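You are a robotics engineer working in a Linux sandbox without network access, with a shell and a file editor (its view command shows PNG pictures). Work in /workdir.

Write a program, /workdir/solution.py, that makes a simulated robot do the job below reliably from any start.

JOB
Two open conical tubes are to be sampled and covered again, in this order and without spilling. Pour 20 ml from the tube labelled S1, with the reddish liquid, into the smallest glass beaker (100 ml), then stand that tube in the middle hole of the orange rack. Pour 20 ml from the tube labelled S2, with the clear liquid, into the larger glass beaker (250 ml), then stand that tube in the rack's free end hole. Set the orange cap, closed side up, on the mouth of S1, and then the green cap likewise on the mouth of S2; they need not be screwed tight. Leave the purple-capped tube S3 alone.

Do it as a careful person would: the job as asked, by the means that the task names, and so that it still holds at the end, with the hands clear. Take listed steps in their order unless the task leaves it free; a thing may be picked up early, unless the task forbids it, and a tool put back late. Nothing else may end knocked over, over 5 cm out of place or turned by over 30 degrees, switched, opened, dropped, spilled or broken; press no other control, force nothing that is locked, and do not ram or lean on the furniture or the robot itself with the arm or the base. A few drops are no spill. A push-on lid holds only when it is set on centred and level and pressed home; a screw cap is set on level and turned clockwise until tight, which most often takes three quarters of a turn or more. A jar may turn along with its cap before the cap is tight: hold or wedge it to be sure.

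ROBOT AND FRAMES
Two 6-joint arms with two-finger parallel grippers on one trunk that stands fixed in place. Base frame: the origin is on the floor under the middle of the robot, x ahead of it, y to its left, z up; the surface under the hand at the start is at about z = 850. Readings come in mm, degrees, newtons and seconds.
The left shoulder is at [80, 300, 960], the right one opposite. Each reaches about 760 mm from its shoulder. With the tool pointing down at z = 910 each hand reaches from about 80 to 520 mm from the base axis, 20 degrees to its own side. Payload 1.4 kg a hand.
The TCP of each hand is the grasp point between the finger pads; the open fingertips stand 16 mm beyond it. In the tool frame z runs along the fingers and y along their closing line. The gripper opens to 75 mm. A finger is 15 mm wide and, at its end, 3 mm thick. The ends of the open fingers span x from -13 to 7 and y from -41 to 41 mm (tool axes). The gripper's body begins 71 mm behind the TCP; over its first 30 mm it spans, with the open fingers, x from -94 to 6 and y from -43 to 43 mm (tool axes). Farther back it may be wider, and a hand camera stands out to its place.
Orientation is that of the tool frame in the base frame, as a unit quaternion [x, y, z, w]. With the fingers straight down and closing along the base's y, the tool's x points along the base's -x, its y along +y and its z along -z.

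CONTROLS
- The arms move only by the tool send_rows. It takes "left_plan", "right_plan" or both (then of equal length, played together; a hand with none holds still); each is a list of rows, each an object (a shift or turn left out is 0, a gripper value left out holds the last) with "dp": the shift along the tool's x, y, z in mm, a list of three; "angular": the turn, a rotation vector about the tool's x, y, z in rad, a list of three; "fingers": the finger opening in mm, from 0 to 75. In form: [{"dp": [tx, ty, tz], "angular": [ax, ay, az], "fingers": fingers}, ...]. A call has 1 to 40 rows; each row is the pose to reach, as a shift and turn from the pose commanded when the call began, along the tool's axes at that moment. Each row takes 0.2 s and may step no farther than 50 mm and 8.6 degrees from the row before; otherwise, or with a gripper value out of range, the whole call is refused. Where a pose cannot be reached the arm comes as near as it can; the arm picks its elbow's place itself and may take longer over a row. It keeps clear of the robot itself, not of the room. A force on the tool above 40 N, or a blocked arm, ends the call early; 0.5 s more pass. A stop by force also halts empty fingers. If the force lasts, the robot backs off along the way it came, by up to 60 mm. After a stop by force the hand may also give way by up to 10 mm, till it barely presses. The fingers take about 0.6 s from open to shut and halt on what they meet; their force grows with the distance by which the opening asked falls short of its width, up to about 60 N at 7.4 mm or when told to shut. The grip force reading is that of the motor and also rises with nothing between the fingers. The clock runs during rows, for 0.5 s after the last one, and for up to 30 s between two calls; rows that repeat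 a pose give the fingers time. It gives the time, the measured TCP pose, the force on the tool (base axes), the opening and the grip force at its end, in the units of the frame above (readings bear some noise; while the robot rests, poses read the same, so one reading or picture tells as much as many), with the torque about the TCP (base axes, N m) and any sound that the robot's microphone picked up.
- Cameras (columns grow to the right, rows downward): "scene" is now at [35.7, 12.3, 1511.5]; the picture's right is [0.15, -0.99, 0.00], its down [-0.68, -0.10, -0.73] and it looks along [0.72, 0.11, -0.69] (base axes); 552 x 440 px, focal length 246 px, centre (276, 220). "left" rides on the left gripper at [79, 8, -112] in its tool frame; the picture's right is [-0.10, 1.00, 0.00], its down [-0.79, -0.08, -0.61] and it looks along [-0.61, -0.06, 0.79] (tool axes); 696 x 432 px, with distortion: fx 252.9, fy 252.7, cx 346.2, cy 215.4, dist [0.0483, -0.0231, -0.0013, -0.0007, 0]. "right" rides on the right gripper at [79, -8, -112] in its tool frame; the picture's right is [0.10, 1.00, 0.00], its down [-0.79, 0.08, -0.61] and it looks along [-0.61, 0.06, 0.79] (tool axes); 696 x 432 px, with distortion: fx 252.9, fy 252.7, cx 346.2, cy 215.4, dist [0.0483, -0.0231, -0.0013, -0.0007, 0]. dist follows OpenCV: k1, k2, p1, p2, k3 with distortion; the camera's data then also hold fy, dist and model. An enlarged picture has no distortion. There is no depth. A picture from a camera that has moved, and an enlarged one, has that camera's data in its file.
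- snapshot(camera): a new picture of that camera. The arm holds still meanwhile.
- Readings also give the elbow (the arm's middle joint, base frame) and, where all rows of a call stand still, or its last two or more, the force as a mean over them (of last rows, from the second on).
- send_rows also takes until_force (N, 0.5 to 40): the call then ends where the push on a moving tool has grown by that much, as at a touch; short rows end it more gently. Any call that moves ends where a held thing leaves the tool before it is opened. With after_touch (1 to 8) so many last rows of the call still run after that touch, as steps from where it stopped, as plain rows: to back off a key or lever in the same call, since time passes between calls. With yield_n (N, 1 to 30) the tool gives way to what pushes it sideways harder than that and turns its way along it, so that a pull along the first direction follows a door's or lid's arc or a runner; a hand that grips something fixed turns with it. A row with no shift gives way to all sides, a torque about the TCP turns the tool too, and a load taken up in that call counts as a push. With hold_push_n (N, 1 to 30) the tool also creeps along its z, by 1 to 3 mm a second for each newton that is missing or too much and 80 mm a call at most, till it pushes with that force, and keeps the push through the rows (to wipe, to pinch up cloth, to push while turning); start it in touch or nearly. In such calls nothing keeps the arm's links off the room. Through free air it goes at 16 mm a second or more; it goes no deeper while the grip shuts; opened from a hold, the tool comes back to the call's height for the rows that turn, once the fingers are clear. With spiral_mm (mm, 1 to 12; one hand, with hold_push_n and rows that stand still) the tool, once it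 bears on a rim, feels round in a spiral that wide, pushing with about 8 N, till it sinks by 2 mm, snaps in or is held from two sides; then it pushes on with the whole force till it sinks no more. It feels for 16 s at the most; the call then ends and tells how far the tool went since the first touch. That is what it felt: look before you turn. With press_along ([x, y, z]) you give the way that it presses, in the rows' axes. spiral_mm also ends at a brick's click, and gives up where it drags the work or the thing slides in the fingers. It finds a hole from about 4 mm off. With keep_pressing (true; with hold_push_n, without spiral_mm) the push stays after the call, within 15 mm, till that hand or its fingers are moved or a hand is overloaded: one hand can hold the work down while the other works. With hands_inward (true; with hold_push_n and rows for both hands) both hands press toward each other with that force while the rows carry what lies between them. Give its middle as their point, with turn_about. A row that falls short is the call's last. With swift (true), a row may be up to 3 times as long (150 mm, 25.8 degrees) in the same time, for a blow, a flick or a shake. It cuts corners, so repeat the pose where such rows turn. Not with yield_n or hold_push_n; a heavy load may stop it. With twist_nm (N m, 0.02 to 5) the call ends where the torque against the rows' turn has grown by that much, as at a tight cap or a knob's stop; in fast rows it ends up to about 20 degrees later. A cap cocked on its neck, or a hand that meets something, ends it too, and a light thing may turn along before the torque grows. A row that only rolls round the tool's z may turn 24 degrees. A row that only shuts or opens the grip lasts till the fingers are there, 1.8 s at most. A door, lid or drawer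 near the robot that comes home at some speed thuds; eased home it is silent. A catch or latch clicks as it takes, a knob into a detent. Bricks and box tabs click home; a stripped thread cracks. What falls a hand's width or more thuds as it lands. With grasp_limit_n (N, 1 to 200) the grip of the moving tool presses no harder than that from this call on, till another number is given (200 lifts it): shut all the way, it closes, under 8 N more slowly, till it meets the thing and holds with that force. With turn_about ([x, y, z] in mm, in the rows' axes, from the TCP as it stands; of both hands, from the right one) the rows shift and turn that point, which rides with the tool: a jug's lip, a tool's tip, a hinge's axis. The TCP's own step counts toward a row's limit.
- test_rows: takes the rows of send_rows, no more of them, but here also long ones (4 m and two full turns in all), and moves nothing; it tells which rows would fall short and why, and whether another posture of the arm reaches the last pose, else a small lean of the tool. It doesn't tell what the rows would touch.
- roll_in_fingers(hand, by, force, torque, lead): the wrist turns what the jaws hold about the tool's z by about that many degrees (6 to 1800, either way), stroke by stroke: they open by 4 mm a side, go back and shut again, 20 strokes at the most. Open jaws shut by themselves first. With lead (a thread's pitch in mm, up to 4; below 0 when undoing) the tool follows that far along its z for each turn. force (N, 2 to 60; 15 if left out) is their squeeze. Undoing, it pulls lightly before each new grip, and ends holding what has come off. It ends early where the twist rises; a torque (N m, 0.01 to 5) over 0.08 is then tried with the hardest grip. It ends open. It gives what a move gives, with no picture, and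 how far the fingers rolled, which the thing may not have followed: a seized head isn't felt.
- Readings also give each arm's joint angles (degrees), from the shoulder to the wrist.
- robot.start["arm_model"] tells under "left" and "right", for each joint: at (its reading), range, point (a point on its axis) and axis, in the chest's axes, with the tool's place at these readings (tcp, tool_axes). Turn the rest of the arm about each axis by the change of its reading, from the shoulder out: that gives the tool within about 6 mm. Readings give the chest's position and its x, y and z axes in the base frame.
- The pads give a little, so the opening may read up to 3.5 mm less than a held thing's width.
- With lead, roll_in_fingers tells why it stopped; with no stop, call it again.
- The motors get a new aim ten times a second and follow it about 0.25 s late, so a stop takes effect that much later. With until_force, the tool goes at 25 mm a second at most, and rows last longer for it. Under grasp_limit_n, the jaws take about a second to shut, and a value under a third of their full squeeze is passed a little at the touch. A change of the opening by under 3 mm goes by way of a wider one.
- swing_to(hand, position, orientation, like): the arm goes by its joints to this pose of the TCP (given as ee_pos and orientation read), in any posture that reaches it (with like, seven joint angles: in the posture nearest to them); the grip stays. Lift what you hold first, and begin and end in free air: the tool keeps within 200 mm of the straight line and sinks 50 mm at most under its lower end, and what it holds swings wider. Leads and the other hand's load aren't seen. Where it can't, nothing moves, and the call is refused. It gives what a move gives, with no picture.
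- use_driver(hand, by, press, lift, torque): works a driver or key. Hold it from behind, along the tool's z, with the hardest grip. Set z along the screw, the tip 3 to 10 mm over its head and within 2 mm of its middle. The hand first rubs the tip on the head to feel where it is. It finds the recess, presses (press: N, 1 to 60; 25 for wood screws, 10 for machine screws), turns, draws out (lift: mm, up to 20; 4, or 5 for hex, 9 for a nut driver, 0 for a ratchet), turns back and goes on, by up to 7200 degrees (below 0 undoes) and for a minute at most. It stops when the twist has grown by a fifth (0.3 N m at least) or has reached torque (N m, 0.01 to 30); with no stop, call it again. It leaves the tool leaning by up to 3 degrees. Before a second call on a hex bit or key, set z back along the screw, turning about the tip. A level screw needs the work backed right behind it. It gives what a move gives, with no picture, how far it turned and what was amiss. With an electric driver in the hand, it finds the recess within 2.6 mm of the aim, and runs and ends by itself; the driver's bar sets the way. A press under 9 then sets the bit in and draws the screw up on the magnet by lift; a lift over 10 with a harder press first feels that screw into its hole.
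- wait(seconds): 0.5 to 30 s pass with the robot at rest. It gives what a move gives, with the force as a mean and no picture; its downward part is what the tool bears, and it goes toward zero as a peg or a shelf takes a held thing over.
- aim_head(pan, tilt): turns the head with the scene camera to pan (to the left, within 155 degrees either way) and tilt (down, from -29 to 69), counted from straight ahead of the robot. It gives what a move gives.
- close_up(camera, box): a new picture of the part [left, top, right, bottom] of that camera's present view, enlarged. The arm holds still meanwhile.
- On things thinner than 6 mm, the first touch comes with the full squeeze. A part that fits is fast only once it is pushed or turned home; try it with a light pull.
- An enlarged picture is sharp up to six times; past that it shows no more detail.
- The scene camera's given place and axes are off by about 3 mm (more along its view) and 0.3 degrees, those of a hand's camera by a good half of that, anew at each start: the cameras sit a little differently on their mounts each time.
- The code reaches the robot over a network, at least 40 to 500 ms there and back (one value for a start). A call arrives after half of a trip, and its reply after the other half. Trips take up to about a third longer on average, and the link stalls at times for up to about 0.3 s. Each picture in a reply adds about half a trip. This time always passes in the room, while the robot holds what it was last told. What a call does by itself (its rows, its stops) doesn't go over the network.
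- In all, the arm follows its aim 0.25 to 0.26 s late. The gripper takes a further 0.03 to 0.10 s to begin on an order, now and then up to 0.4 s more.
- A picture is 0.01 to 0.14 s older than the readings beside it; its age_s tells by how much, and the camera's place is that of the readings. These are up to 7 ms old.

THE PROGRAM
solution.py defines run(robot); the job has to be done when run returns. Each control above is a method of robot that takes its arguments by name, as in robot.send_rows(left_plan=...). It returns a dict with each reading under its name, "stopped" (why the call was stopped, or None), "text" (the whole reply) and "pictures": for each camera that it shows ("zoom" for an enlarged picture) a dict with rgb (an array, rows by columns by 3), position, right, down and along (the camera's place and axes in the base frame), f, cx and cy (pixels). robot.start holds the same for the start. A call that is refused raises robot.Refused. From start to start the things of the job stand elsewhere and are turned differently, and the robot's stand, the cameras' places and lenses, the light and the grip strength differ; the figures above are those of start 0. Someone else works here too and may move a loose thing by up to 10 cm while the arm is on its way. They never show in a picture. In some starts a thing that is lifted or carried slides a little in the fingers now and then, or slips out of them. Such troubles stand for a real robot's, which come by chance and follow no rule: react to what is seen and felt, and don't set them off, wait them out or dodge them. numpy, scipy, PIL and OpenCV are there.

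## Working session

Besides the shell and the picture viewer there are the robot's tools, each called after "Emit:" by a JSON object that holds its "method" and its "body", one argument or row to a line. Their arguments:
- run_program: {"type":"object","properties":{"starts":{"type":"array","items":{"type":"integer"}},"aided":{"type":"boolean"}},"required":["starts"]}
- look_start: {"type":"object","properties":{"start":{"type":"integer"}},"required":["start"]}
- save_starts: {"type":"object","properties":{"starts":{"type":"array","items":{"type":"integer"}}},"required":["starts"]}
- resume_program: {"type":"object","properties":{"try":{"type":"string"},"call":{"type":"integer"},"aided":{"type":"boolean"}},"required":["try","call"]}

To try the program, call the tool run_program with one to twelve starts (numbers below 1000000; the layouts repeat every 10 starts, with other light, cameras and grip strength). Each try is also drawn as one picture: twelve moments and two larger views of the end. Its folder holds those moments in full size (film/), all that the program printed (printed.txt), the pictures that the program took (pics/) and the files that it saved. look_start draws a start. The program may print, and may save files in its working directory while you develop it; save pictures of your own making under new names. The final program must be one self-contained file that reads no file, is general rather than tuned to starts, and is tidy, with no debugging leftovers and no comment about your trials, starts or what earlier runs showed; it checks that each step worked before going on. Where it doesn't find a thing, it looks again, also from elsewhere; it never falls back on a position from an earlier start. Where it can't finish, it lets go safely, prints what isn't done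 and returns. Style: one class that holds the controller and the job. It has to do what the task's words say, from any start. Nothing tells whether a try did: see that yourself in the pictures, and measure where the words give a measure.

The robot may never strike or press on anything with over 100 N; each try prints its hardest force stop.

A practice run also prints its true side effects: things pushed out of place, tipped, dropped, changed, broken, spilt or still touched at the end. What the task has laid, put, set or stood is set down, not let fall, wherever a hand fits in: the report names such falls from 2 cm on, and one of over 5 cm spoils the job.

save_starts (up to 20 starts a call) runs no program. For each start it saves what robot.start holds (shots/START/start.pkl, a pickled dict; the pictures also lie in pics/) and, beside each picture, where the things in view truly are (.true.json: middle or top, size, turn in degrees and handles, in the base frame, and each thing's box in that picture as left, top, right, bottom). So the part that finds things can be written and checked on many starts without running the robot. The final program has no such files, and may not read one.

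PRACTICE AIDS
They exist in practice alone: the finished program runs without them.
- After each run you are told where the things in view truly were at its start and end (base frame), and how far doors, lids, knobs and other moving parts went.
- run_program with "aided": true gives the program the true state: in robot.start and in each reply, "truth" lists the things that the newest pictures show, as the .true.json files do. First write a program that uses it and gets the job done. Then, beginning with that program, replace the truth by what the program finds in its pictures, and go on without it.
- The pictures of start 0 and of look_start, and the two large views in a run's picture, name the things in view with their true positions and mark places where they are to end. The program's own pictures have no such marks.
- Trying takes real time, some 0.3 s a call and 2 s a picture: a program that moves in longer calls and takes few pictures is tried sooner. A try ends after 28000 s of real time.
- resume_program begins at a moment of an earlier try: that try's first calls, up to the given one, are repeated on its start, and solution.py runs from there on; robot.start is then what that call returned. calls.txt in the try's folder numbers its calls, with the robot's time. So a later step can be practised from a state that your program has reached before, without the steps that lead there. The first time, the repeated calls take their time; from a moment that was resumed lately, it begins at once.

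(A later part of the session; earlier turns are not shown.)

```bash
cd /workdir && cat dev/p1_geom.py dev/p3_arm.py
```

```text
from types import SimpleNamespace

import cv2
import numpy as np
from scipy.ndimage import gaussian_filter1d
from scipy.spatial.transform import Rotation

X, Y, Z = np.eye(3)
BENCH = 850.0
WORK_AREA = np.array([[300.0, -420.0], [790.0, 420.0]])
SIDE, OTHER = {"left": 1, "right": -1}, {"left": "right", "right": "left"}

# The arm. Joint angles are in degrees and counted for both arms as for the right one.
PAN, SHOULDER, PITCH, ROLL = 0, 1, 3, 5
JOINT_MIN = np.array([-140, -88, 2, -88, 2, -118.0])
JOINT_MAX = np.array([140, 118, 175, 88, 178, 118.0])
UPPER_ARM, FOREARM, WRIST = 264.0, np.array([245.0, 0, 60]), 74.0
TCP_FROM_WRIST = np.array([44.0, 0, 166.3])
TOOL_AHEAD = np.array([[0, 0, 1], [0, 1, 0], [-1, 0, 0.0]])
FRICTION = np.array([0.25, 0.6, 0.55, 0.35, 0.3, 0.3])
BACKLASH = np.array([0.13, 0.035, 0.01, 0.01, 0.09, 0.02])


# ---------------------------------------------------------------- poses (4 x 4 matrices)

def unit(v):
    return v / (np.linalg.norm(v, axis=-1, keepdims=True) + 1e-12)


def turn(axis, degrees):
    """Rotation matrices about one axis."""
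    vectors = np.radians(np.asarray(degrees, float))[..., None] * unit(np.asarray(axis, float))
    return Rotation.from_rotvec(vectors.reshape(-1, 3)).as_matrix().reshape(vectors.shape + (3,))


def pose(position=(0, 0, 0), rotation=np.eye(3)):
    position, rotation = np.asarray(position, float), np.asarray(rotation, float)
    result = np.zeros(np.broadcast_shapes(position.shape[:-1], rotation.shape[:-2]) + (4, 4))
    result[..., :3, :3], result[..., :3, 3], result[..., 3, 3] = rotation, position, 1
    return result


def place(frame):
    return frame[..., :3, 3]


def inverse(frame):
    return np.linalg.inv(frame)


def carry(frame, points):
    """Points given in a frame, in the axes that the frame is given in."""
    return np.asarray(points, float) @ np.swapaxes(frame[..., :3, :3], -1, -2) + (
        place(frame) if frame.ndim == 2 else place(frame)[..., None, :])


def shifted(frame, shift):
    return pose(shift) @ frame


def from_step(step):
    """The pose for a shift in mm and a rotation vector in degrees."""
    return pose(step[..., :3], Rotation.from_rotvec(np.radians(step[..., 3:])).as_matrix())


def to_step(frame):
    return np.concatenate([place(frame), np.degrees(Rotation.from_matrix(frame[..., :3, :3]).as_rotvec())], -1)


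def upright(frame):
    """The same pose, turned by as little as makes its z point up."""
    return pose(place(frame), Rotation.align_vectors([Z], [frame[:3, 2]])[0].as_matrix() @ frame[:3, :3])


def lean(frame):
    return np.degrees(np.arccos(min(1, frame[2, 2])))


def heading(yaw, pitch, roll=0.0):
    """Tool orientation with the fingers turned left by yaw and down by pitch."""
    return turn(Z, yaw) @ turn(Y, pitch) @ turn(X, roll) @ TOOL_AHEAD


def yaw_of(tool):
    return np.degrees(np.arctan2(tool[..., 1, 2], tool[..., 0, 2]))


def between(start, end, mm, degrees):
    """Poses on the straight way from start to end, eased at both ends, in steps no longer than given."""
    shift = place(end) - place(start)
    spin = to_step(inverse(start) @ end)[3:]
    steps = max(np.linalg.norm(shift) / mm, np.linalg.norm(spin) / degrees)
    count = int(np.ceil(steps)) + (2 if steps > 1.5 else 0)
    speed = np.minimum(1, np.minimum(np.arange(count) + 0.5, np.arange(count)[::-1] + 0.5) / 2) if count else np.ones(1)
    share = (np.cumsum(speed) / speed.sum())[:, None]
    return pose(place(start) + share * shift,
                start[:3, :3] @ Rotation.from_rotvec(np.radians(share * spin)).as_matrix())


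# ---------------------------------------------------------------- kinematics

def arm_base(hand):
    return np.array([60.0, 300.0 * SIDE[hand], 960.0])


def tool_pose(hand, q):
    q = np.asarray(q, float)
    axes = turn(Z, q[..., 0])
    point = arm_base(hand) + 20 * axes[..., 0]
    axes = axes @ turn(Y, q[..., 1])
    point = point + UPPER_ARM * axes[..., 2]
    axes = axes @ turn(Y, q[..., 2] - 90)
    point = point + axes @ FOREARM
    axes = axes @ turn(Y, q[..., 3])
    point = point + WRIST * axes[..., 0]
    axes = axes @ turn(Z, 90 - q[..., 4]) @ turn(X, q[..., 5]) @ TOOL_AHEAD
    return pose(point + axes @ TCP_FROM_WRIST, axes)


def joint_angles(hand, tool):
    """The elbow-up joint angles for tool poses; not a number where they are too far away."""
    wrist = place(tool) - tool[..., :3, :3] @ TCP_FROM_WRIST - arm_base(hand)
    pan = np.arctan2(wrist[..., 1], wrist[..., 0])
    axes = turn(Z, -np.degrees(pan)) @ tool[..., :3, :3] @ TOOL_AHEAD.T
    yaw = np.arcsin(np.clip(axes[..., 1, 0], -1, 1))
    pitch = np.arctan2(-axes[..., 2, 0], axes[..., 0, 0])
    roll = np.arctan2(-axes[..., 1, 2], axes[..., 1, 1])
    out = np.hypot(wrist[..., 0], wrist[..., 1]) - 20 - WRIST * np.cos(pitch)
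    up = wrist[..., 2] + WRIST * np.sin(pitch)
    forearm = np.linalg.norm(FOREARM)
    cosine = (out ** 2 + up ** 2 - UPPER_ARM ** 2 - forearm ** 2) / (2 * UPPER_ARM * forearm)
    bend = np.arccos(np.where(np.abs(cosine) < 1, cosine, np.nan))
    shoulder = np.arctan2(out, up) - np.arctan2(forearm * np.sin(bend), UPPER_ARM + forearm * np.cos(bend))
    elbow = bend + np.arctan2(FOREARM[2], FOREARM[0])
    return np.degrees(np.stack([pan, shoulder, elbow, pitch - shoulder - elbow + np.pi / 2, np.pi / 2 - yaw, roll], -1))


def joint_room(q):
    """Degrees left to the nearest joint limit or to the stretched elbow."""
    room = np.minimum(q - JOINT_MIN, JOINT_MAX - q).min(-1)
    return np.nan_to_num(np.minimum(room, (q[..., 2] - 26) / 2), nan=-90)


def sag(q):
    """How far the joints give under the arm's weight, beyond what their motors read."""
    upper, fore, wrist = np.radians([q[..., 1], q[..., 1] + q[..., 2] - 90, q[..., 1] + q[..., 2] + q[..., 3] - 90])
    give = np.zeros(q.shape)
    give[..., 1] = 0.43 * np.sin(upper) + 0.24 * np.cos(fore)
    give[..., 3] = 0.55 * np.cos(wrist)
    return give


class Trouble(Exception):
    """A step that did not work out."""


class Slipped(Trouble):
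    """A thing is not, or no longer, where the hand should have brought it."""


class Job:
    def __init__(self, robot):
        self.robot, self.reading = robot, robot.start
        self.views = {name: make_view(picture) for name, picture in robot.start["pictures"].items()}
        self.arms = {hand: self.new_arm(hand) for hand in SIDE}
        self.rack = None
        self.loose = {}                 # name: pose, of what stands on the bench
        self.racked = {"S3"}            # the tubes in the rack
        self.capped = {}                # cap: the tube that it is on
        self.seen = {}                  # name: the latest pictures of it from above
        self.full = {}                  # name: the ml in a tube before pouring

    # ------------------------------------------------------------ the arms' true poses

    def new_arm(self, hand):
        """What is known of an arm. errors: joint offsets, base shift, camera shift and camera turn."""
        q = self.joints(hand)
        read = pose(self.reading[hand + "_ee_pos"], Rotation.from_quat(self.reading[hand + "_orientation"]).as_matrix())
        return SimpleNamespace(start=q, aim=q, slack=np.zeros(6), lead=np.array([-FRICTION, FRICTION]), errors=np.zeros(15),
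                               sightings=[], mount=inverse(read) @ self.views[hand].frame, load=None, hold=None, origin=None,
                               travel=TRAVEL)

    def joints(self, hand):
        """The joint readings, made finer by the tool's position, which is read with more digits."""
        q = np.array(self.reading[hand + "_joint angles"], float)[[0, 1, 3, 4, 5, 6]]
        if hand == "left":
            q = q * [-1, 1, 1, 1, -1, -1] + [0, 0, 0, 0, 180, 0]
        places = place(tool_pose(hand, q + 0.01 * np.eye(7, 6, -1)))
        slopes = (places[1:] - places[0]) / 0.01
        return q + slopes @ np.linalg.solve(slopes.T @ slopes + 4 * np.eye(3), self.reading[hand + "_ee_pos"] - places[0])

    def true_pose(self, hand, q, slack, errors):
        return shifted(tool_pose(hand, q + errors[:6] + sag(q) + slack), errors[6:9])

    def tool(self, hand):
        return self.true_pose(hand, self.joints(hand), self.arms[hand].slack, self.arms[hand].errors)

    def joints_for(self, hand, tool):
        """The joint readings at which the tool truly has this pose."""
        errors = self.arms[hand].errors
        q = joint_angles(hand, shifted(tool, -errors[6:9])) - errors[:6]
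        return q - sag(q)

    def mount(self, hand, errors):
        return shifted(self.arms[hand].mount, errors[9:12]) @ from_step(np.r_[0, 0, 0, errors[12:]])

    def learn_arm(self, hand):
        """Fits the arm's errors to all that its camera has seen of the rack."""
        arm = self.arms[hand]
        q, slack, seen, root = (np.array(part) for part in zip(*arm.sightings))

        def misses(errors):
            steps = to_step(inverse(self.true_pose(hand, q, slack, errors) @ self.mount(hand, errors) @ seen) @ self.rack)
            at_start = place(self.true_pose(hand, arm.start, 0, errors) - tool_pose(hand, arm.start))
            return np.r_[np.einsum("nij,ni->nj", root, steps).ravel(), errors[:6] / [0.7, 0.7, 0.7, 3, 2, 3],
                         at_start / [6, 6, 3], errors[9:12] / 1.7, errors[12:] / 0.2]

        for _ in range(4):
            miss = misses(arm.errors)
            slopes = np.column_stack([(misses(arm.errors + 1e-3 * axis) - miss) / 1e-3 for axis in np.eye(15)])
            arm.errors = arm.errors - np.linalg.lstsq(slopes, miss, rcond=None)[0]

    def sight_rack(self, hand):
        """Finds the rack in the hand's camera and learns from it where the hand truly is."""
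        arm, view = self.arms[hand], self.look(hand)
        guess = self.rack if len(arm.sightings) > 1 else swivel_onto_rack(view, self.rack, 4 if arm.sightings else 9)
        fit = fit_rack(view, guess, [15, 15, 15, 4, 4, 4], 10)
        if fit and fit.share > 0.4:
            lever = np.eye(6)
            lever[:3, 3:] = np.radians(np.cross(np.eye(3), carry(inverse(fit.frame), place(view.frame))))
            noise = inverse(fit.weight + 1e-4 * np.eye(6)) + lever @ np.diag([0.5] * 3 + [0.1] * 3) ** 2 @ lever.T
            arm.sightings.append((self.joints(hand), arm.slack, inverse(view.frame) @ fit.frame, np.linalg.cholesky(inverse(noise))))
            self.learn_arm(hand)

    def calibrate(self, hand):
        """Shows the rack to the hand's camera from six poses, and makes sure that it has stayed in place."""
        arm, side = self.arms[hand], SIDE[hand]
        for _ in range(3):
            rack, arm.sightings = self.rack, []
            for x, y, z, yaw, pitch, roll in ((-110, 130, 190, 0, 62, 0), (-70, 60, 190, -25, 66, -35),
                                              (-40, 100, 230, 0, 45, -70), (-130, 90, 190, 10, 30, 0),
                                              (-90, 130, 220, -10, 40, 65), (-90, 110, 210, 15, 45, 0)):
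                point = place(rack) + [x, side * y, z]
                tool = pose(point, heading(self.bearing(hand, point) + side * yaw, pitch, side * roll))
                if self.reaches(hand, tool):
                    self.move(hand, tool)
                    self.sight_rack(hand)
            self.park(hand)
            self.find_rack()
            if len(arm.sightings) >= 4 and np.linalg.norm(place(self.rack) - place(rack)) < 2:
                return
        raise Trouble(f"the {hand} hand's camera does not make out the rack")

    # ------------------------------------------------------------ moving

    def play(self, hand, aims, fingers=None, **options):
        """Sends the arm through these joint aims, one to a row."""
        arm = self.arms[hand]
        for first in range(0, len(aims), 40):
            part = np.array(aims[first:first + 40])
            steps = to_step(inverse(tool_pose(hand, arm.aim)) @ tool_pose(hand, part))
            rows = [{"dp": step[:3].tolist(), "angular": np.radians(step[3:]).tolist()} for step in steps]
            if fingers is not None:
                rows[0]["fingers"] = float(fingers)
            before = self.joints(hand)
            self.reading = self.robot.send_rows(**{hand + "_plan": rows}, **options)
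            reversed_ = np.abs(np.diff([arm.aim, *part], axis=0)).sum(0) > np.abs(part[-1] - arm.aim) + 0.6
            arm.aim, q = part[-1], self.joints(hand)
            arm.slack = np.clip(np.where(reversed_, q - arm.aim, arm.slack + before - q), -BACKLASH, BACKLASH)
            if self.reading["stopped"] or np.abs(q - arm.aim).max() > 6:
                arm.aim = q
                raise Trouble(f"the {hand} arm stopped short ({self.reading['stopped']})")
            if arm.load and not self.holds(hand, arm.load):
                lost, arm.load = arm.load, None
                raise Slipped(f"{lost} slips out of the fingers")

    def reaches(self, hand, tools):
        return joint_room(self.joints_for(hand, tools)).min() > 0

    def follow(self, hand, tools, fingers=None):
        """Moves the tool through true poses, with each joint's aim ahead by what its friction takes."""
        if not self.reaches(hand, tools):
            raise Trouble(f"a pose is out of the {hand} arm's reach")
        arm, now = self.arms[hand], self.joints(hand)
        aims, mark, way = [], self.joints_for(hand, self.tool(hand)), np.zeros(6)
        for q in self.joints_for(hand, tools):
            moving = np.abs(q - mark) > 0.07
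            way, mark = np.where(moving, np.sign(q - mark), way), np.where(moving, q, mark)
            aims.append(np.where(way == 0, arm.aim, q + np.where(way > 0, arm.lead[1], arm.lead[0]) + way * BACKLASH))
        self.play(hand, aims + aims[-1:], fingers)
        lead, moved = arm.aim - self.joints(hand), (self.joints(hand) - now) * way > 0.25
        for joint in np.flatnonzero(moved):
            known = arm.lead[int(way[joint] > 0)]
            known[joint] += 0.5 * np.clip(lead[joint] - known[joint], -0.3, 0.3)

    def move(self, hand, target, mm=30, degrees=6, fingers=None):
        self.follow(hand, between(self.tool(hand), target, mm, degrees), fingers)

    def slopes(self, hand, point):
        """How a point that rides with the tool moves for one degree of each joint."""
        places = carry(tool_pose(hand, self.joints(hand) + 0.01 * np.eye(7, 6, -1)), [point])[:, 0]
        return (places[1:] - places[0]) / 0.01

    def nudge(self, hand, change, rows=2):
        """Turns some joints a little; the others get aims at which their friction holds them still."""
        arm, q = self.arms[hand], self.joints(hand)
        (back, forth), lead = arm.lead, arm.aim - q
        lead = np.select([change > 0, change < 0], [np.maximum(lead, forth) + arm.slack + BACKLASH,
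                                                    np.minimum(lead, back) + arm.slack - BACKLASH], (back + forth) / 2)
        self.play(hand, np.linspace(arm.aim, q + change + lead, rows)[1:].tolist() + [q + change + lead])

    def settle(self, hand, target, point=(0, 0, 0), mm=1.0):
        """Brings a point that rides with the tool to where a target pose has it.

        The joints stick and slip, so as few as can do it take part: one each for sideways, up and ahead.
        """
        for attempt in range(10):
            miss, slopes = carry(target, point) - carry(self.tool(hand), point), self.slopes(hand, point)
            if np.linalg.norm(miss * [1, 1, 0.6]) < mm * (1 + attempt / 15):
                return
            for used in ([PAN, SHOULDER, PITCH], [ROLL, SHOULDER, PITCH]):
                turns = np.linalg.solve(slopes[used].T, miss)
                if abs(turns[0]) > 0.33:
                    break
            change = np.zeros(6)
            change[used] = np.clip(turns, -1.5, 1.5) * (np.abs(turns) * np.linalg.norm(slopes[used], axis=1) > 0.55 * mm)
            self.nudge(hand, change)

    def dip(self, hand, point, mm):
        """Lowers a point that rides with the tool by the shoulder alone, which keeps it on its line."""
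        self.nudge(hand, np.eye(6)[SHOULDER] * mm / -self.slopes(hand, point)[SHOULDER, 2], 3 + int(mm / 2))

    def rise(self, hand, mm=15):
        """Straight up to the height at which hand and load clear everything."""
        tool, height = self.tool(hand), self.arms[hand].travel
        if place(tool)[2] < height - 18:
            self.move(hand, raised(tool, height), mm)

    def park(self, hand):
        self.rise(hand)
        self.move(hand, pose((345, 340 * SIDE[hand], TRAVEL), heading(0, 56)), 25 if self.arms[hand].load else 35)

    def grip(self, hand, opening, **options):
        self.play(hand, [self.arms[hand].aim] * 4, opening, **options)

    def holds(self, hand, name):
        return abs(self.reading[hand + "_grip_width"] + 1 - 2 * SHAPES[name].radius) < 4

    # ------------------------------------------------------------ looking

    def look(self, camera, around=None, margin=0.2):
        """A picture with the camera's true pose; enlarged to the points in around, if there are any."""
        wide = self.views[camera]
        if camera in SIDE:
            wide.frame = self.tool(camera) @ self.mount(camera, self.arms[camera].errors)
        if around is None:
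            view = self.views[camera] = make_view(self.robot.snapshot(camera=camera)["pictures"][camera])
        else:
            size, pixels = np.array(wide.rgb.shape[1::-1]), project(wide, around)
            half = size * np.clip((np.ptp(pixels, axis=0) / size).max() * (1 + margin), 1 / 6, 0.95) / 2
            middle = np.clip((pixels.min(0) + pixels.max(0)) / 2, half, size - half)
            part = np.r_[middle - half, middle + half].round().astype(int).tolist()
            view = make_view(self.robot.close_up(camera=camera, box=part)["pictures"]["zoom"], wide.bench)
        if camera in SIDE:
            view.frame = wide.frame
        return view

    def find_rack(self):
        """Finds the rack with the head's camera. Its y points from the end with S3 to the other."""
        for pan in (None, 12, -12, 0):
            if pan is not None:
                self.reading = self.robot.aim_head(pan=pan, tilt=48)
            known = self.rack if pan is None else None
            guess = rough_rack(self.look("scene")) if known is None else known
            if guess is None:
                continue
            view = self.look("scene", carry(guess, box((-36, -110, 0), (36, 110, 120))))
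            fit = fit_rack(view, guess, [15, 15, 0.01, 0.01, 0.01, 10], 25 if known is None else 8)
            if fit and fit.share > 0.4:
                ends = [fit.frame, fit.frame @ pose(rotation=turn(Z, 180))]
                cap = pose((0, HOLES["S3"], RACK_FLOOR + TUBE_HEIGHT - 9))
                self.rack = max(ends, key=lambda end: home_in([view], PURPLE_CAP, end @ cap, SLIDE, 8)[1])
                return
        raise Trouble("the rack is not to be seen")

    def spot(self, camera, name, frame, ways=SLIDE, reach=12, plain=0.5):
        """A picture that shows a thing plainly near a pose, with its pose there as found; else None."""
        shape = SHAPES[name]
        view = self.look(camera, extent(shape, frame), 0.4)
        view.found, score = home_in([view], shape, frame, ways, reach)
        return view if score > plain else None

    def hunt(self, camera, views, name):
        """Searches pictures of the bench for a thing, takes a closer look and notes its place. Tells whether it is there."""
        def taken(spots):
            return gaps(spots + Z, self.posts([name]), self.rack) < SHAPES[name].radius - 6

        frame, score = max((search(view, SHAPES[name], taken) for view in views), key=lambda found: found[1])
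        view = score > 0.25 and self.spot(camera, name, frame, plain=0.45)
        if view:
            self.loose[name], self.seen[name] = view.found, [view]
        return bool(view)

    def survey(self, needed=None):
        """Brings the places of all things up to date. For one that is needed now the hands' cameras search too."""
        self.find_rack()
        views = [self.look("scene", box((345, y - 150, BENCH), (720, y + 150, BENCH + 80)), 0) for y in (-170, 0, 170)]
        away = [arm.load for arm in self.arms.values()] + [*self.racked, *self.capped]
        before, self.loose = self.loose, {}
        for name in (name for name in SHAPES if name not in away):
            if name in before and name != needed and max(
                    home_in([view], SHAPES[name], before[name], SLIDE, 4)[1] for view in views) > 0.65:
                self.loose[name] = before[name]
            elif not self.hunt("scene", views, name) and name in before and name != needed:
                self.loose[name] = before[name]
        for hand, y in [(hand, y) for y in (170, 270) for hand in SIDE]:
            if needed and needed not in self.loose:
                self.move(hand, pose((400, y * SIDE[hand], TRAVEL + 30), heading(-10 * SIDE[hand], 62)), 20)
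                self.hunt(hand, [self.look(hand)], needed)
                self.park(hand)
        if needed and needed not in self.loose:
            raise Trouble(f"{needed} is not to be seen")
```

```bash
cd /workdir && cat dev/p4_plan.py
```

```text
    # ------------------------------------------------------------ planning

    def hole(self, name):
        """The pose of a tube that stands in its hole of the rack."""
        return self.rack @ pose((0, HOLES[name], RACK_FLOOR))

    def posts(self, skip=()):
        """The things as upright cylinders: x, y, radius and the height of the top."""
        return ([(*place(frame)[:2], SHAPES[name].radius + 0.5, BENCH + SHAPES[name].height)
                 for name, frame in self.loose.items() if name not in skip]
                + [(*place(self.hole(name))[:2], CAP_RADIUS, BENCH + 123) for name in self.racked if name not in skip])

    def room(self, hand, tools, opening, skip=(), hold=None):
        """For each pose, the least gap in mm between the arm, with the tube it holds, and the things."""
        q = self.joints_for(hand, tools)
        reach = joint_room(q)
        balls = hand_balls(hand, opening)
        if hold is not None:
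            balls = np.vstack([balls, np.column_stack([carry(hold, tube_balls()[:, :3]), tube_balls()[:, 3]])])
        middles, radii = arm_balls(hand, tools, np.nan_to_num(q))
        points, radii = np.concatenate([carry(tools, balls[:, :3]), middles], -2), np.r_[balls[:, 3], radii]
        gap = (gaps(points, self.posts(skip), self.rack) - radii).min(-1)
        return np.where(reach < 3, -100, np.minimum(gap, 4 * reach))

    def bearing(self, hand, point):
        away = point - arm_base(hand)
        return np.degrees(np.arctan2(away[1], away[0]))

    def plan_reach(self, hand, point, hold, opening, skip, offsets=np.arange(-60, 61, 5.0)):
        """The best way to face an upright thing at a point, coming from above: its worth and the tool's pose."""
        tools = pose(point, turn(Z, self.bearing(hand, point) + offsets)) @ inverse(hold)
        rises = np.array([0, 0.2, 0.4, 0.7, 1]) * (CLEAR - point[2])
        room = self.room(hand, pose(rises[:, None, None] * Z) @ tools, opening, skip).min(0)
        worth = np.minimum(room, 22) - 0.06 * np.abs(offsets)
        return worth.max(), tools[worth.argmax()]

    def plan_pour(self, hand, name, beaker, hold):
        """The best way to pour into a beaker: its worth, and the spot, yaw and side for pouring_poses."""
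        rim = carry(self.loose[beaker], SHAPES[beaker].height * Z)
        tilts, offsets = np.array([0, 15, 30, 42, 52, 60, 66, 72, 78, 83, 88]), np.arange(-48, 49, 8.0)
        best = (-np.inf, None)
        for side in (-72, -64, -56, -48, 48, 56, 64, 72):
            dry = stream_gap(hand, hold, side)
            for height in (20, 28, 38, 50):
                ways = [(rim + height * Z, self.bearing(hand, rim) + offset, side) for offset in offsets]
                tools = np.array([pouring_poses(hold, *way, tilts) for way in ways])
                room = np.minimum(self.room(hand, tools, 2 * TUBE_RADIUS, [name, beaker], hold).min(1),
                                  self.room(hand, tools, 2 * TUBE_RADIUS, [name], hold).min(1) + 8)
                worth = np.minimum(room, 18) - 0.04 * np.abs(offsets) - 0.15 * (height - 20) - 1.5 * max(0, 11 - dry)
                if worth.max() > best[0]:
                    best = worth.max(), ways[worth.argmax()]
        return best

    def plan_watch(self, hand, point, yaw):
        """A pose from which a free hand sees a point over the rack, heading as nearly as it can along yaw."""
        yaws = np.arange(-100, 101, 5.0)
        tools = pose(point * [1, 1, 0] + (BENCH + 205) * Z - turn(Z, yaws) @ (135 * X), heading(yaws, 50))
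        worth = np.minimum(joint_room(self.joints_for(hand, tools)), 12) - 0.1 * np.abs(yaws - yaw)
        return tools[worth.argmax()]

    def plan_peek(self, hand, point, yaw):
        """A steep pose just above a thing on the bench from which the hand sees it whole, heading nearly along yaw."""
        yaws, pitches = (part.ravel() for part in np.meshgrid(np.linspace(yaw, self.bearing(hand, point), 7), range(60, 35, -2)))
        tools = pose(point + 148 * Z - (20 + 5 * (60 - pitches[:, None])) * (turn(Z, yaws) @ X), heading(yaws, pitches))
        room = joint_room(self.joints_for(hand, np.array([tools, raised(tools)]))).min(0)
        return tools[(20 * np.minimum(room, 4) + pitches - 0.3 * np.abs(yaws - yaw)).argmax()]
```

```bash
cd /workdir && head -c 29000 dev/p5_job.py
```

```text
    # ------------------------------------------------------------ picking up

    def pick_up(self, name):
        """Takes a thing from the bench and gives the hand that has it."""
        grip, doubted = TUBE_GRIP if name in HOLES else CAP_GRIP, np.full(3, np.inf)
        for _ in range(6):
            self.survey(name)
            point = place(self.loose[name])
            plans = {hand: self.plan_reach(hand, point, grip.hold, grip.opening, [name]) for hand in SIDE}
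            hand = max(SIDE, key=lambda hand: min(plans[hand][0], 8) + 0.02 * SIDE[hand] * point[1])
            worth, tool = plans[hand]
            if worth < -2:
                raise Trouble(f"there is no room to take {name}")
            sure, doubted = np.linalg.norm(point - doubted) < 3, point
            tool = self.close_in(hand, name, grip, tool, sure)
            if tool is not None and self.take(hand, name, grip, tool):
                return hand
            self.park(hand)
        raise Trouble(f"{name} could not be picked up")

    def close_in(self, hand, name, grip, tool, sure):
        """Brings the open fingers down round a thing, guided by their camera. Gives the pose aimed at.

        Gives None if the thing is no longer seen there, unless the head's camera has made sure of it.
        """
        peek = self.plan_peek(hand, place(self.loose[name]) * [1, 1, 0] + BENCH * Z, yaw_of(tool))
        self.move(hand, raised(peek), fingers=grip.opening)
        self.move(hand, peek, 20)
        view = self.spot(hand, name, tool @ grip.hold, SHIFT, 12, 0.6)
        if view:
            tool = view.found @ inverse(grip.hold)
            self.seen[name].append(view)
        elif not sure:
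            return None
        self.move(hand, raised(tool, grip.travel), 20)
        for height in grip.looks:
            self.move(hand, shifted(tool, height * Z), 14)
            view = self.spot(hand, name, tool @ grip.hold, SHIFT, 5, 0.5)
            if view:
                tool = view.found @ inverse(grip.hold)
            elif not sure:
                return None
        self.move(hand, tool, 6)
        self.settle(hand, tool)
        return tool

    def take(self, hand, name, grip, tool):
        """Shuts the fingers on a thing and lifts it. Tells whether it was between them."""
        arm = self.arms[hand]
        arm.hold = inverse(self.tool(hand)) @ pose(place(tool @ grip.hold), upright(self.tool(hand) @ grip.hold)[:3, :3])
        arm.hold[1, 3], arm.travel = 0, grip.travel
        self.grip(hand, 0, grasp_limit_n=grip.force)
        self.grip(hand, None)
        if not self.holds(hand, name):
            self.grip(hand, grip.opening)
            return False
        arm.load = name
        if name in self.loose:
            arm.origin = place(self.loose.pop(name))
        self.move(hand, shifted(self.tool(hand), 12 * Z), 3)
        self.rise(hand, 12)
        return True

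    def let_go(self, hand):
        self.arms[hand].load = None
        self.grip(hand, 56)
        self.rise(hand, 10)

    def put_back(self, hand):
        """Stands what a hand holds where it was taken from."""
        arm = self.arms[hand]
        worth, tool = self.plan_reach(hand, arm.origin, arm.hold, 56, [])
        if worth < -2:
            raise Trouble(f"there is no room to put {arm.load} back")
        self.move(hand, raised(tool, arm.travel), 20)
        self.move(hand, shifted(tool, 15 * Z), 12)
        self.move(hand, tool, 3)
        self.let_go(hand)
        self.park(hand)

    def check_hold(self, hand):
        """Sees how the tube now sits in the fingers; one that has slid too far is put back, to be taken anew.

        The hand's camera has it before the bare bench at two leans, and the head's camera sees it from the side.
        Gives the hand's pictures, each with the tube's pose as found.
        """
        arm, side, views = self.arms[hand], SIDE[hand], []
        aside, mount = place(self.rack)[1] + 335 * side, self.mount(hand, arm.errors)
        self.rise(hand)
        for camera, y, z, yaw, pitch in ((hand, aside, TRAVEL, 0, 54), (hand, aside, TRAVEL - 35, 0, 75),
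                                         ("scene", 0.75 * aside, TRAVEL, -20 * side, 56)):
            self.move(hand, pose((400, y, z), heading(yaw, pitch)), 20)
            tube = self.tool(hand) @ arm.hold
            views.append(self.look(camera, extent(TUBE_ENDS, tube), 0.3))
        swing, plain = fit_swing(views.pop(), tube)
        hold, score = fit_foot([SimpleNamespace(**{**vars(view), "frame": mount}) for view in views], arm.hold @ swing)
        if min(score, plain) < 0.4:
            raise Trouble(f"{arm.load} is not to be made out between the fingers")
        arm.hold = hold
        if change(TUBE_GRIP.hold, hold) > 14:
            self.put_back(hand)
            raise Slipped("the tube keeps sliding in the fingers")
        for view in views:
            view.found = view.frame @ inverse(mount) @ hold
        return views

    def has_slid(self, hand):
        """Tells from one picture whether the tube is plainly no longer where the fingers had it."""
        tube = self.tool(hand) @ self.arms[hand].hold
        views = [self.look(hand, extent(TUBE_ENDS, tube), 0.3)]
        found, score = fit_foot(views, tube)
        return score > 0.6 and abs(to_step(inverse(tube) @ found) @ sight_ways(views[0], tube)[0]) > 2

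    # ------------------------------------------------------------ pouring

    def tip(self, hand, way, start, stop, step):
        tilts = np.linspace(start, stop, 2 + int(abs(stop - start) / step))[1:]
        self.follow(hand, pouring_poses(self.arms[hand].hold, *way, tilts))

    def lean_over(self, hand, beaker, way):
        """Brings the tube, tipped short of running, over a beaker that is seen to be there. Gives the way of pouring."""
        arm, doubted = self.arms[hand], np.full(3, np.inf)
        for _ in range(5):
            fresh, sure = way is None, False
            if fresh:
                self.park(hand)
                self.survey(beaker)
                worth, way = self.plan_pour(hand, arm.load, beaker, arm.hold)
                if worth < -12:
                    raise Trouble(f"there is no room to pour into the {beaker}")
                sure, doubted = np.linalg.norm(place(self.loose[beaker]) - doubted) < 3, place(self.loose[beaker])
            self.move(hand, pouring_poses(arm.hold, *way, [0])[0], 20)
            self.tip(hand, way, 0, READY_TILT, 4)
            foot = pose(way[0] * [1, 1, 0] + BENCH * Z)
            view = self.spot(hand, beaker, foot, SLIDE, 12 if fresh else 4, 0.15)
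            if view and fresh:
                return way[0] + place(view.found) - place(foot), *way[1:]
            if view or sure:
                return way
            self.tip(hand, way, READY_TILT, 0, 4)
            way = None
        raise Trouble(f"the {beaker} does not stay in place")

    def pour(self, hand, way, brim, end):
        """Tips the tube slowly past its brim to the tilt end and lets it run out. Gives the tilt reached."""
        self.tip(hand, way, READY_TILT, brim - 3, 2)
        self.tip(hand, way, brim - 3, end, 0.4)
        self.reading = self.robot.wait(seconds=2.5)
        reached = lean(self.tool(hand) @ self.arms[hand].hold)
        self.tip(hand, way, end, 0, 4)
        return reached

    def volume(self, name, views, least, most):
        """The ml that pictures show in a tube, counted as if its bore went down to its foot."""
        level, plain = liquid_level(views, name == "S1", least / ML_PER_MM, most / ML_PER_MM)
        if plain < 0.15:
            raise Trouble(f"the level in {name} is not to be read")
        return level * ML_PER_MM

    def dispense(self, hand, beaker):
        """Pours most of the dose, reads the level, and pours the rest with what that has shown of the tube's brim."""
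        arm = self.arms[hand]
        name, way, bias, doubt = arm.load, None, 0, False
        volume = self.volume(name, self.seen[name], 12 if name in self.full else 30, 55)
        goal = self.full.setdefault(name, volume) - DOSE
        self.check_hold(hand)
        for _ in range(12):
            missing, hold, brim = volume - goal, arm.hold, brim_tilt(volume) + bias
            if missing < 1.6:
                print(f"{DOSE - missing:.1f} ml of {name} are in the {beaker}.")
                return
            way = self.lean_over(hand, beaker, way)
            doubt = not doubt and self.has_slid(hand)
            if doubt:
                self.tip(hand, way, READY_TILT, 0, 4)
                self.check_hold(hand)
            else:
                portion = missing - 6 if missing > 10 else missing
                reached = self.pour(hand, way, brim, brim + max(portion / ML_PER_DEGREE, CLING))
                before, volume = volume, self.volume(name, self.check_hold(hand), 11, volume + 1)
            if change(hold, arm.hold) > 4:
                way, doubt = None, False
            elif not doubt:
                bias = reached - brim_tilt(volume) - (0 if before - volume > 1 else CLING - 0.5)
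        raise Trouble(f"too little runs out of {name}")

    # ------------------------------------------------------------ setting down, watched by both hands

    def rack_views(self, around):
        """Enlarged pictures from both hands, with the cameras' poses taken from the rack; None if it has moved."""
        views = {}
        for hand in SIDE:
            wide = self.look(hand)
            fit = fit_rack(wide, self.rack, [6, 6, 3, 0.7, 0.7, 1.5], 14)
            if not fit or np.linalg.norm(place(fit.frame) - place(self.rack)) > 12:
                return None
            views[hand] = self.look(hand, around)
            views[hand].frame = self.rack @ inverse(fit.frame) @ wide.frame
        return views

    def opening(self, name, tube):
        """Where a tube enters its hole or, once it stands there, where its mouth is."""
        return carry(tube, (TUBE_HEIGHT if name in self.racked else RACK_TOP - RACK_FLOOR) * Z)

    def see_load(self, hand, name):
        """How far the load's foot is from the opening for the tube name; None if something is not where it should be."""
        arm, tube = self.arms[hand], self.hole(name)
        shape = SHAPES[arm.load]
        views = self.rack_views(np.vstack([extent(shape, self.tool(hand) @ arm.hold), carry(tube, 45 * Z)]))
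        if not views:
            return None
        own = views[hand].frame @ inverse(self.mount(hand, arm.errors))
        frame, score = fit_held(views.values(), shape, own @ arm.hold)
        if name in self.racked:
            tube, plain = home_in(views.values(), TUBE_TOP, tube, SLIDE, 4)
            score = min(score, plain)
        if score < 0.3:
            return None
        arm.hold = inverse(own) @ frame
        return place(frame) - self.opening(name, tube)

    def tool_for(self, hand, point):
        """The tool's pose, facing as it does now, that has its load upright on a point."""
        hold = self.arms[hand].hold
        return pose(point, upright(self.tool(hand) @ hold)[:3, :3]) @ inverse(hold)

    def enter(self, hand, name):
        """Lines the load up over the opening for the tube name and lowers it a little.

        Gives the opening's place, or None if the load has not gone in.
        """
        arm, other = self.arms[hand], OTHER[hand]
        goal = self.opening(name, self.hole(name))
        worth, tool = self.plan_reach(hand, goal - (0 if name in self.racked else RACK_TOP - RACK_FLOOR) * Z, arm.hold, 56,
                                      [name], -SIDE[hand] * np.arange(-20, 41, 5.0))
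        if worth < -2:
            raise Trouble(f"there is no room to set {arm.load} down")
        self.move(hand, raised(tool, arm.travel), 20)
        self.move(other, self.plan_watch(other, goal, yaw_of(tool) + 90 * SIDE[hand]), fingers=75)
        for look, height in enumerate((22, 4, 4, 4, 4)):
            tool = self.tool_for(hand, goal + height * Z)
            if look < 2:
                self.move(hand, tool, 8)
            if look > 0:
                self.settle(hand, tool, place(arm.hold), 0.55)
            miss = self.see_load(hand, name)
            if miss is None:
                return None
            goal = place(self.tool(hand) @ arm.hold) - miss
            if look > 0 and np.linalg.norm(miss[:2]) < 0.6 + 0.15 * look:
                break
        self.dip(hand, place(arm.hold), miss[2] + 8)
        return goal if (goal - place(self.tool(hand) @ arm.hold))[2] > 2.5 else None

    def withdraw(self, hand):
        self.rise(hand, 8)
        self.park(OTHER[hand])
        self.park(hand)

    def inspect(self, name, shape, frame):
        """Sees with both hands how a thing that has been let go sits at a tube's hole. Gives its pose, or None."""
        for hand in SIDE:
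            self.move(hand, self.plan_watch(hand, place(frame), -45 * SIDE[hand]), 20, fingers=75)
        views = self.rack_views(np.vstack([extent(shape, frame), carry(self.hole(name), 45 * Z)]))
        for hand in SIDE:
            self.park(hand)
        found, score = home_in(views.values(), shape, frame, FREE, 4) if views else (None, 0)
        return found if score > 0.3 else None

    def stand_in_rack(self, hand, name):
        for _ in range(5):
            self.survey()
            hole = self.enter(hand, name)
            if hole is not None:
                down = self.tool_for(hand, hole - (RACK_TOP - RACK_FLOOR + 1) * Z)
                down = shifted(down, max(0, hole[2] + 1.5 - carry(down, FINGERTIP)[2]) * Z)
                self.move(hand, down, 5)
                if place(self.tool(hand))[2] - place(down)[2] < 5:
                    break
            self.withdraw(hand)
            self.check_hold(hand)
        else:
            raise Trouble(f"{name} does not go into the rack")
        self.let_go(hand)
        self.racked.add(name)
        self.withdraw(hand)
        self.find_rack()
        if self.inspect(name, TUBE_TOP, self.hole(name)) is None:
            raise Trouble(f"{name} is not seen standing in the rack")

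    def cover(self, hand, name):
        cap = self.arms[hand].load
        for _ in range(6):
            if self.enter(hand, name) is None:
                self.withdraw(hand)
                self.survey()
                continue
            self.let_go(hand)
            self.withdraw(hand)
            self.find_rack()
            mouth = self.opening(name, self.hole(name))
            found = self.inspect(name, SHAPES[cap], pose(mouth - 4 * Z))
            if found is None:
                raise Slipped(f"the {cap} does not stay on {name}")
            miss = place(found) - mouth
            if np.linalg.norm(miss[:2]) < 4.5 and miss[2] < -1.5 and lean(found) < 8:
                self.capped[cap] = name
                return
            _, tool = self.plan_reach(hand, place(found), CAP_GRIP.hold, CAP_GRIP.opening, [name])
            self.move(hand, raised(tool, CAP_GRIP.travel), fingers=CAP_GRIP.opening)
            self.move(hand, tool, 5)
            self.settle(hand, tool)
            if not self.take(hand, cap, CAP_GRIP, tool):
                break
        raise Trouble(f"the {cap} does not go onto {name}")

    # ------------------------------------------------------------ the job

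    def get_ready(self):
        for hand in SIDE:
            self.move(hand, shifted(self.tool(hand), 70 * Z))
            self.move(hand, pose((345, 340 * SIDE[hand], TRAVEL), heading(0, 56)))
        self.reading = self.robot.aim_head(pan=0, tilt=48)
        self.find_rack()
        for hand in SIDE:
            self.calibrate(hand)

    def with_load(self, name, action, target):
        """Does something with a thing in the hand, which is picked up first, and again if it slips away."""
        for left in (3, 2, 1, 0):
            try:
                return action(next((hand for hand in SIDE if self.arms[hand].load == name), None) or self.pick_up(name), target)
            except Slipped:
                if not left:
                    raise
                for hand in SIDE:
                    self.park(hand)

    def give_up(self):
        """Puts back what a hand still holds, and takes the hands out of the way."""
        for hand, arm in self.arms.items():
            try:
                self.park(hand)
                if arm.load:
                    self.put_back(hand)
            except (Trouble, self.robot.Refused) as trouble:
                print(f"The {hand} hand stays where it is: {trouble}.")

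    def run(self):
        steps = [("pour 20 ml from S1 into the small beaker", "S1", self.dispense, "small beaker"),
                 ("stand S1 in the middle hole", "S1", self.stand_in_rack, "S1"),
                 ("pour 20 ml from S2 into the large beaker", "S2", self.dispense, "large beaker"),
                 ("stand S2 in the free end hole", "S2", self.stand_in_rack, "S2"),
                 ("set the orange cap on S1", "orange cap", self.cover, "S1"),
                 ("set the green cap on S2", "green cap", self.cover, "S2")]
        try:
            self.get_ready()
            while steps:
                self.with_load(*steps[0][1:])
                steps.pop(0)
            print("Both tubes are sampled, in the rack and covered.")
        except (Trouble, self.robot.Refused) as trouble:
            self.give_up()
            print(f"Stopped: {trouble}. Not done: {'; '.join(step[0] for step in steps)}.")


def run(robot):
    Job(robot).run()
```

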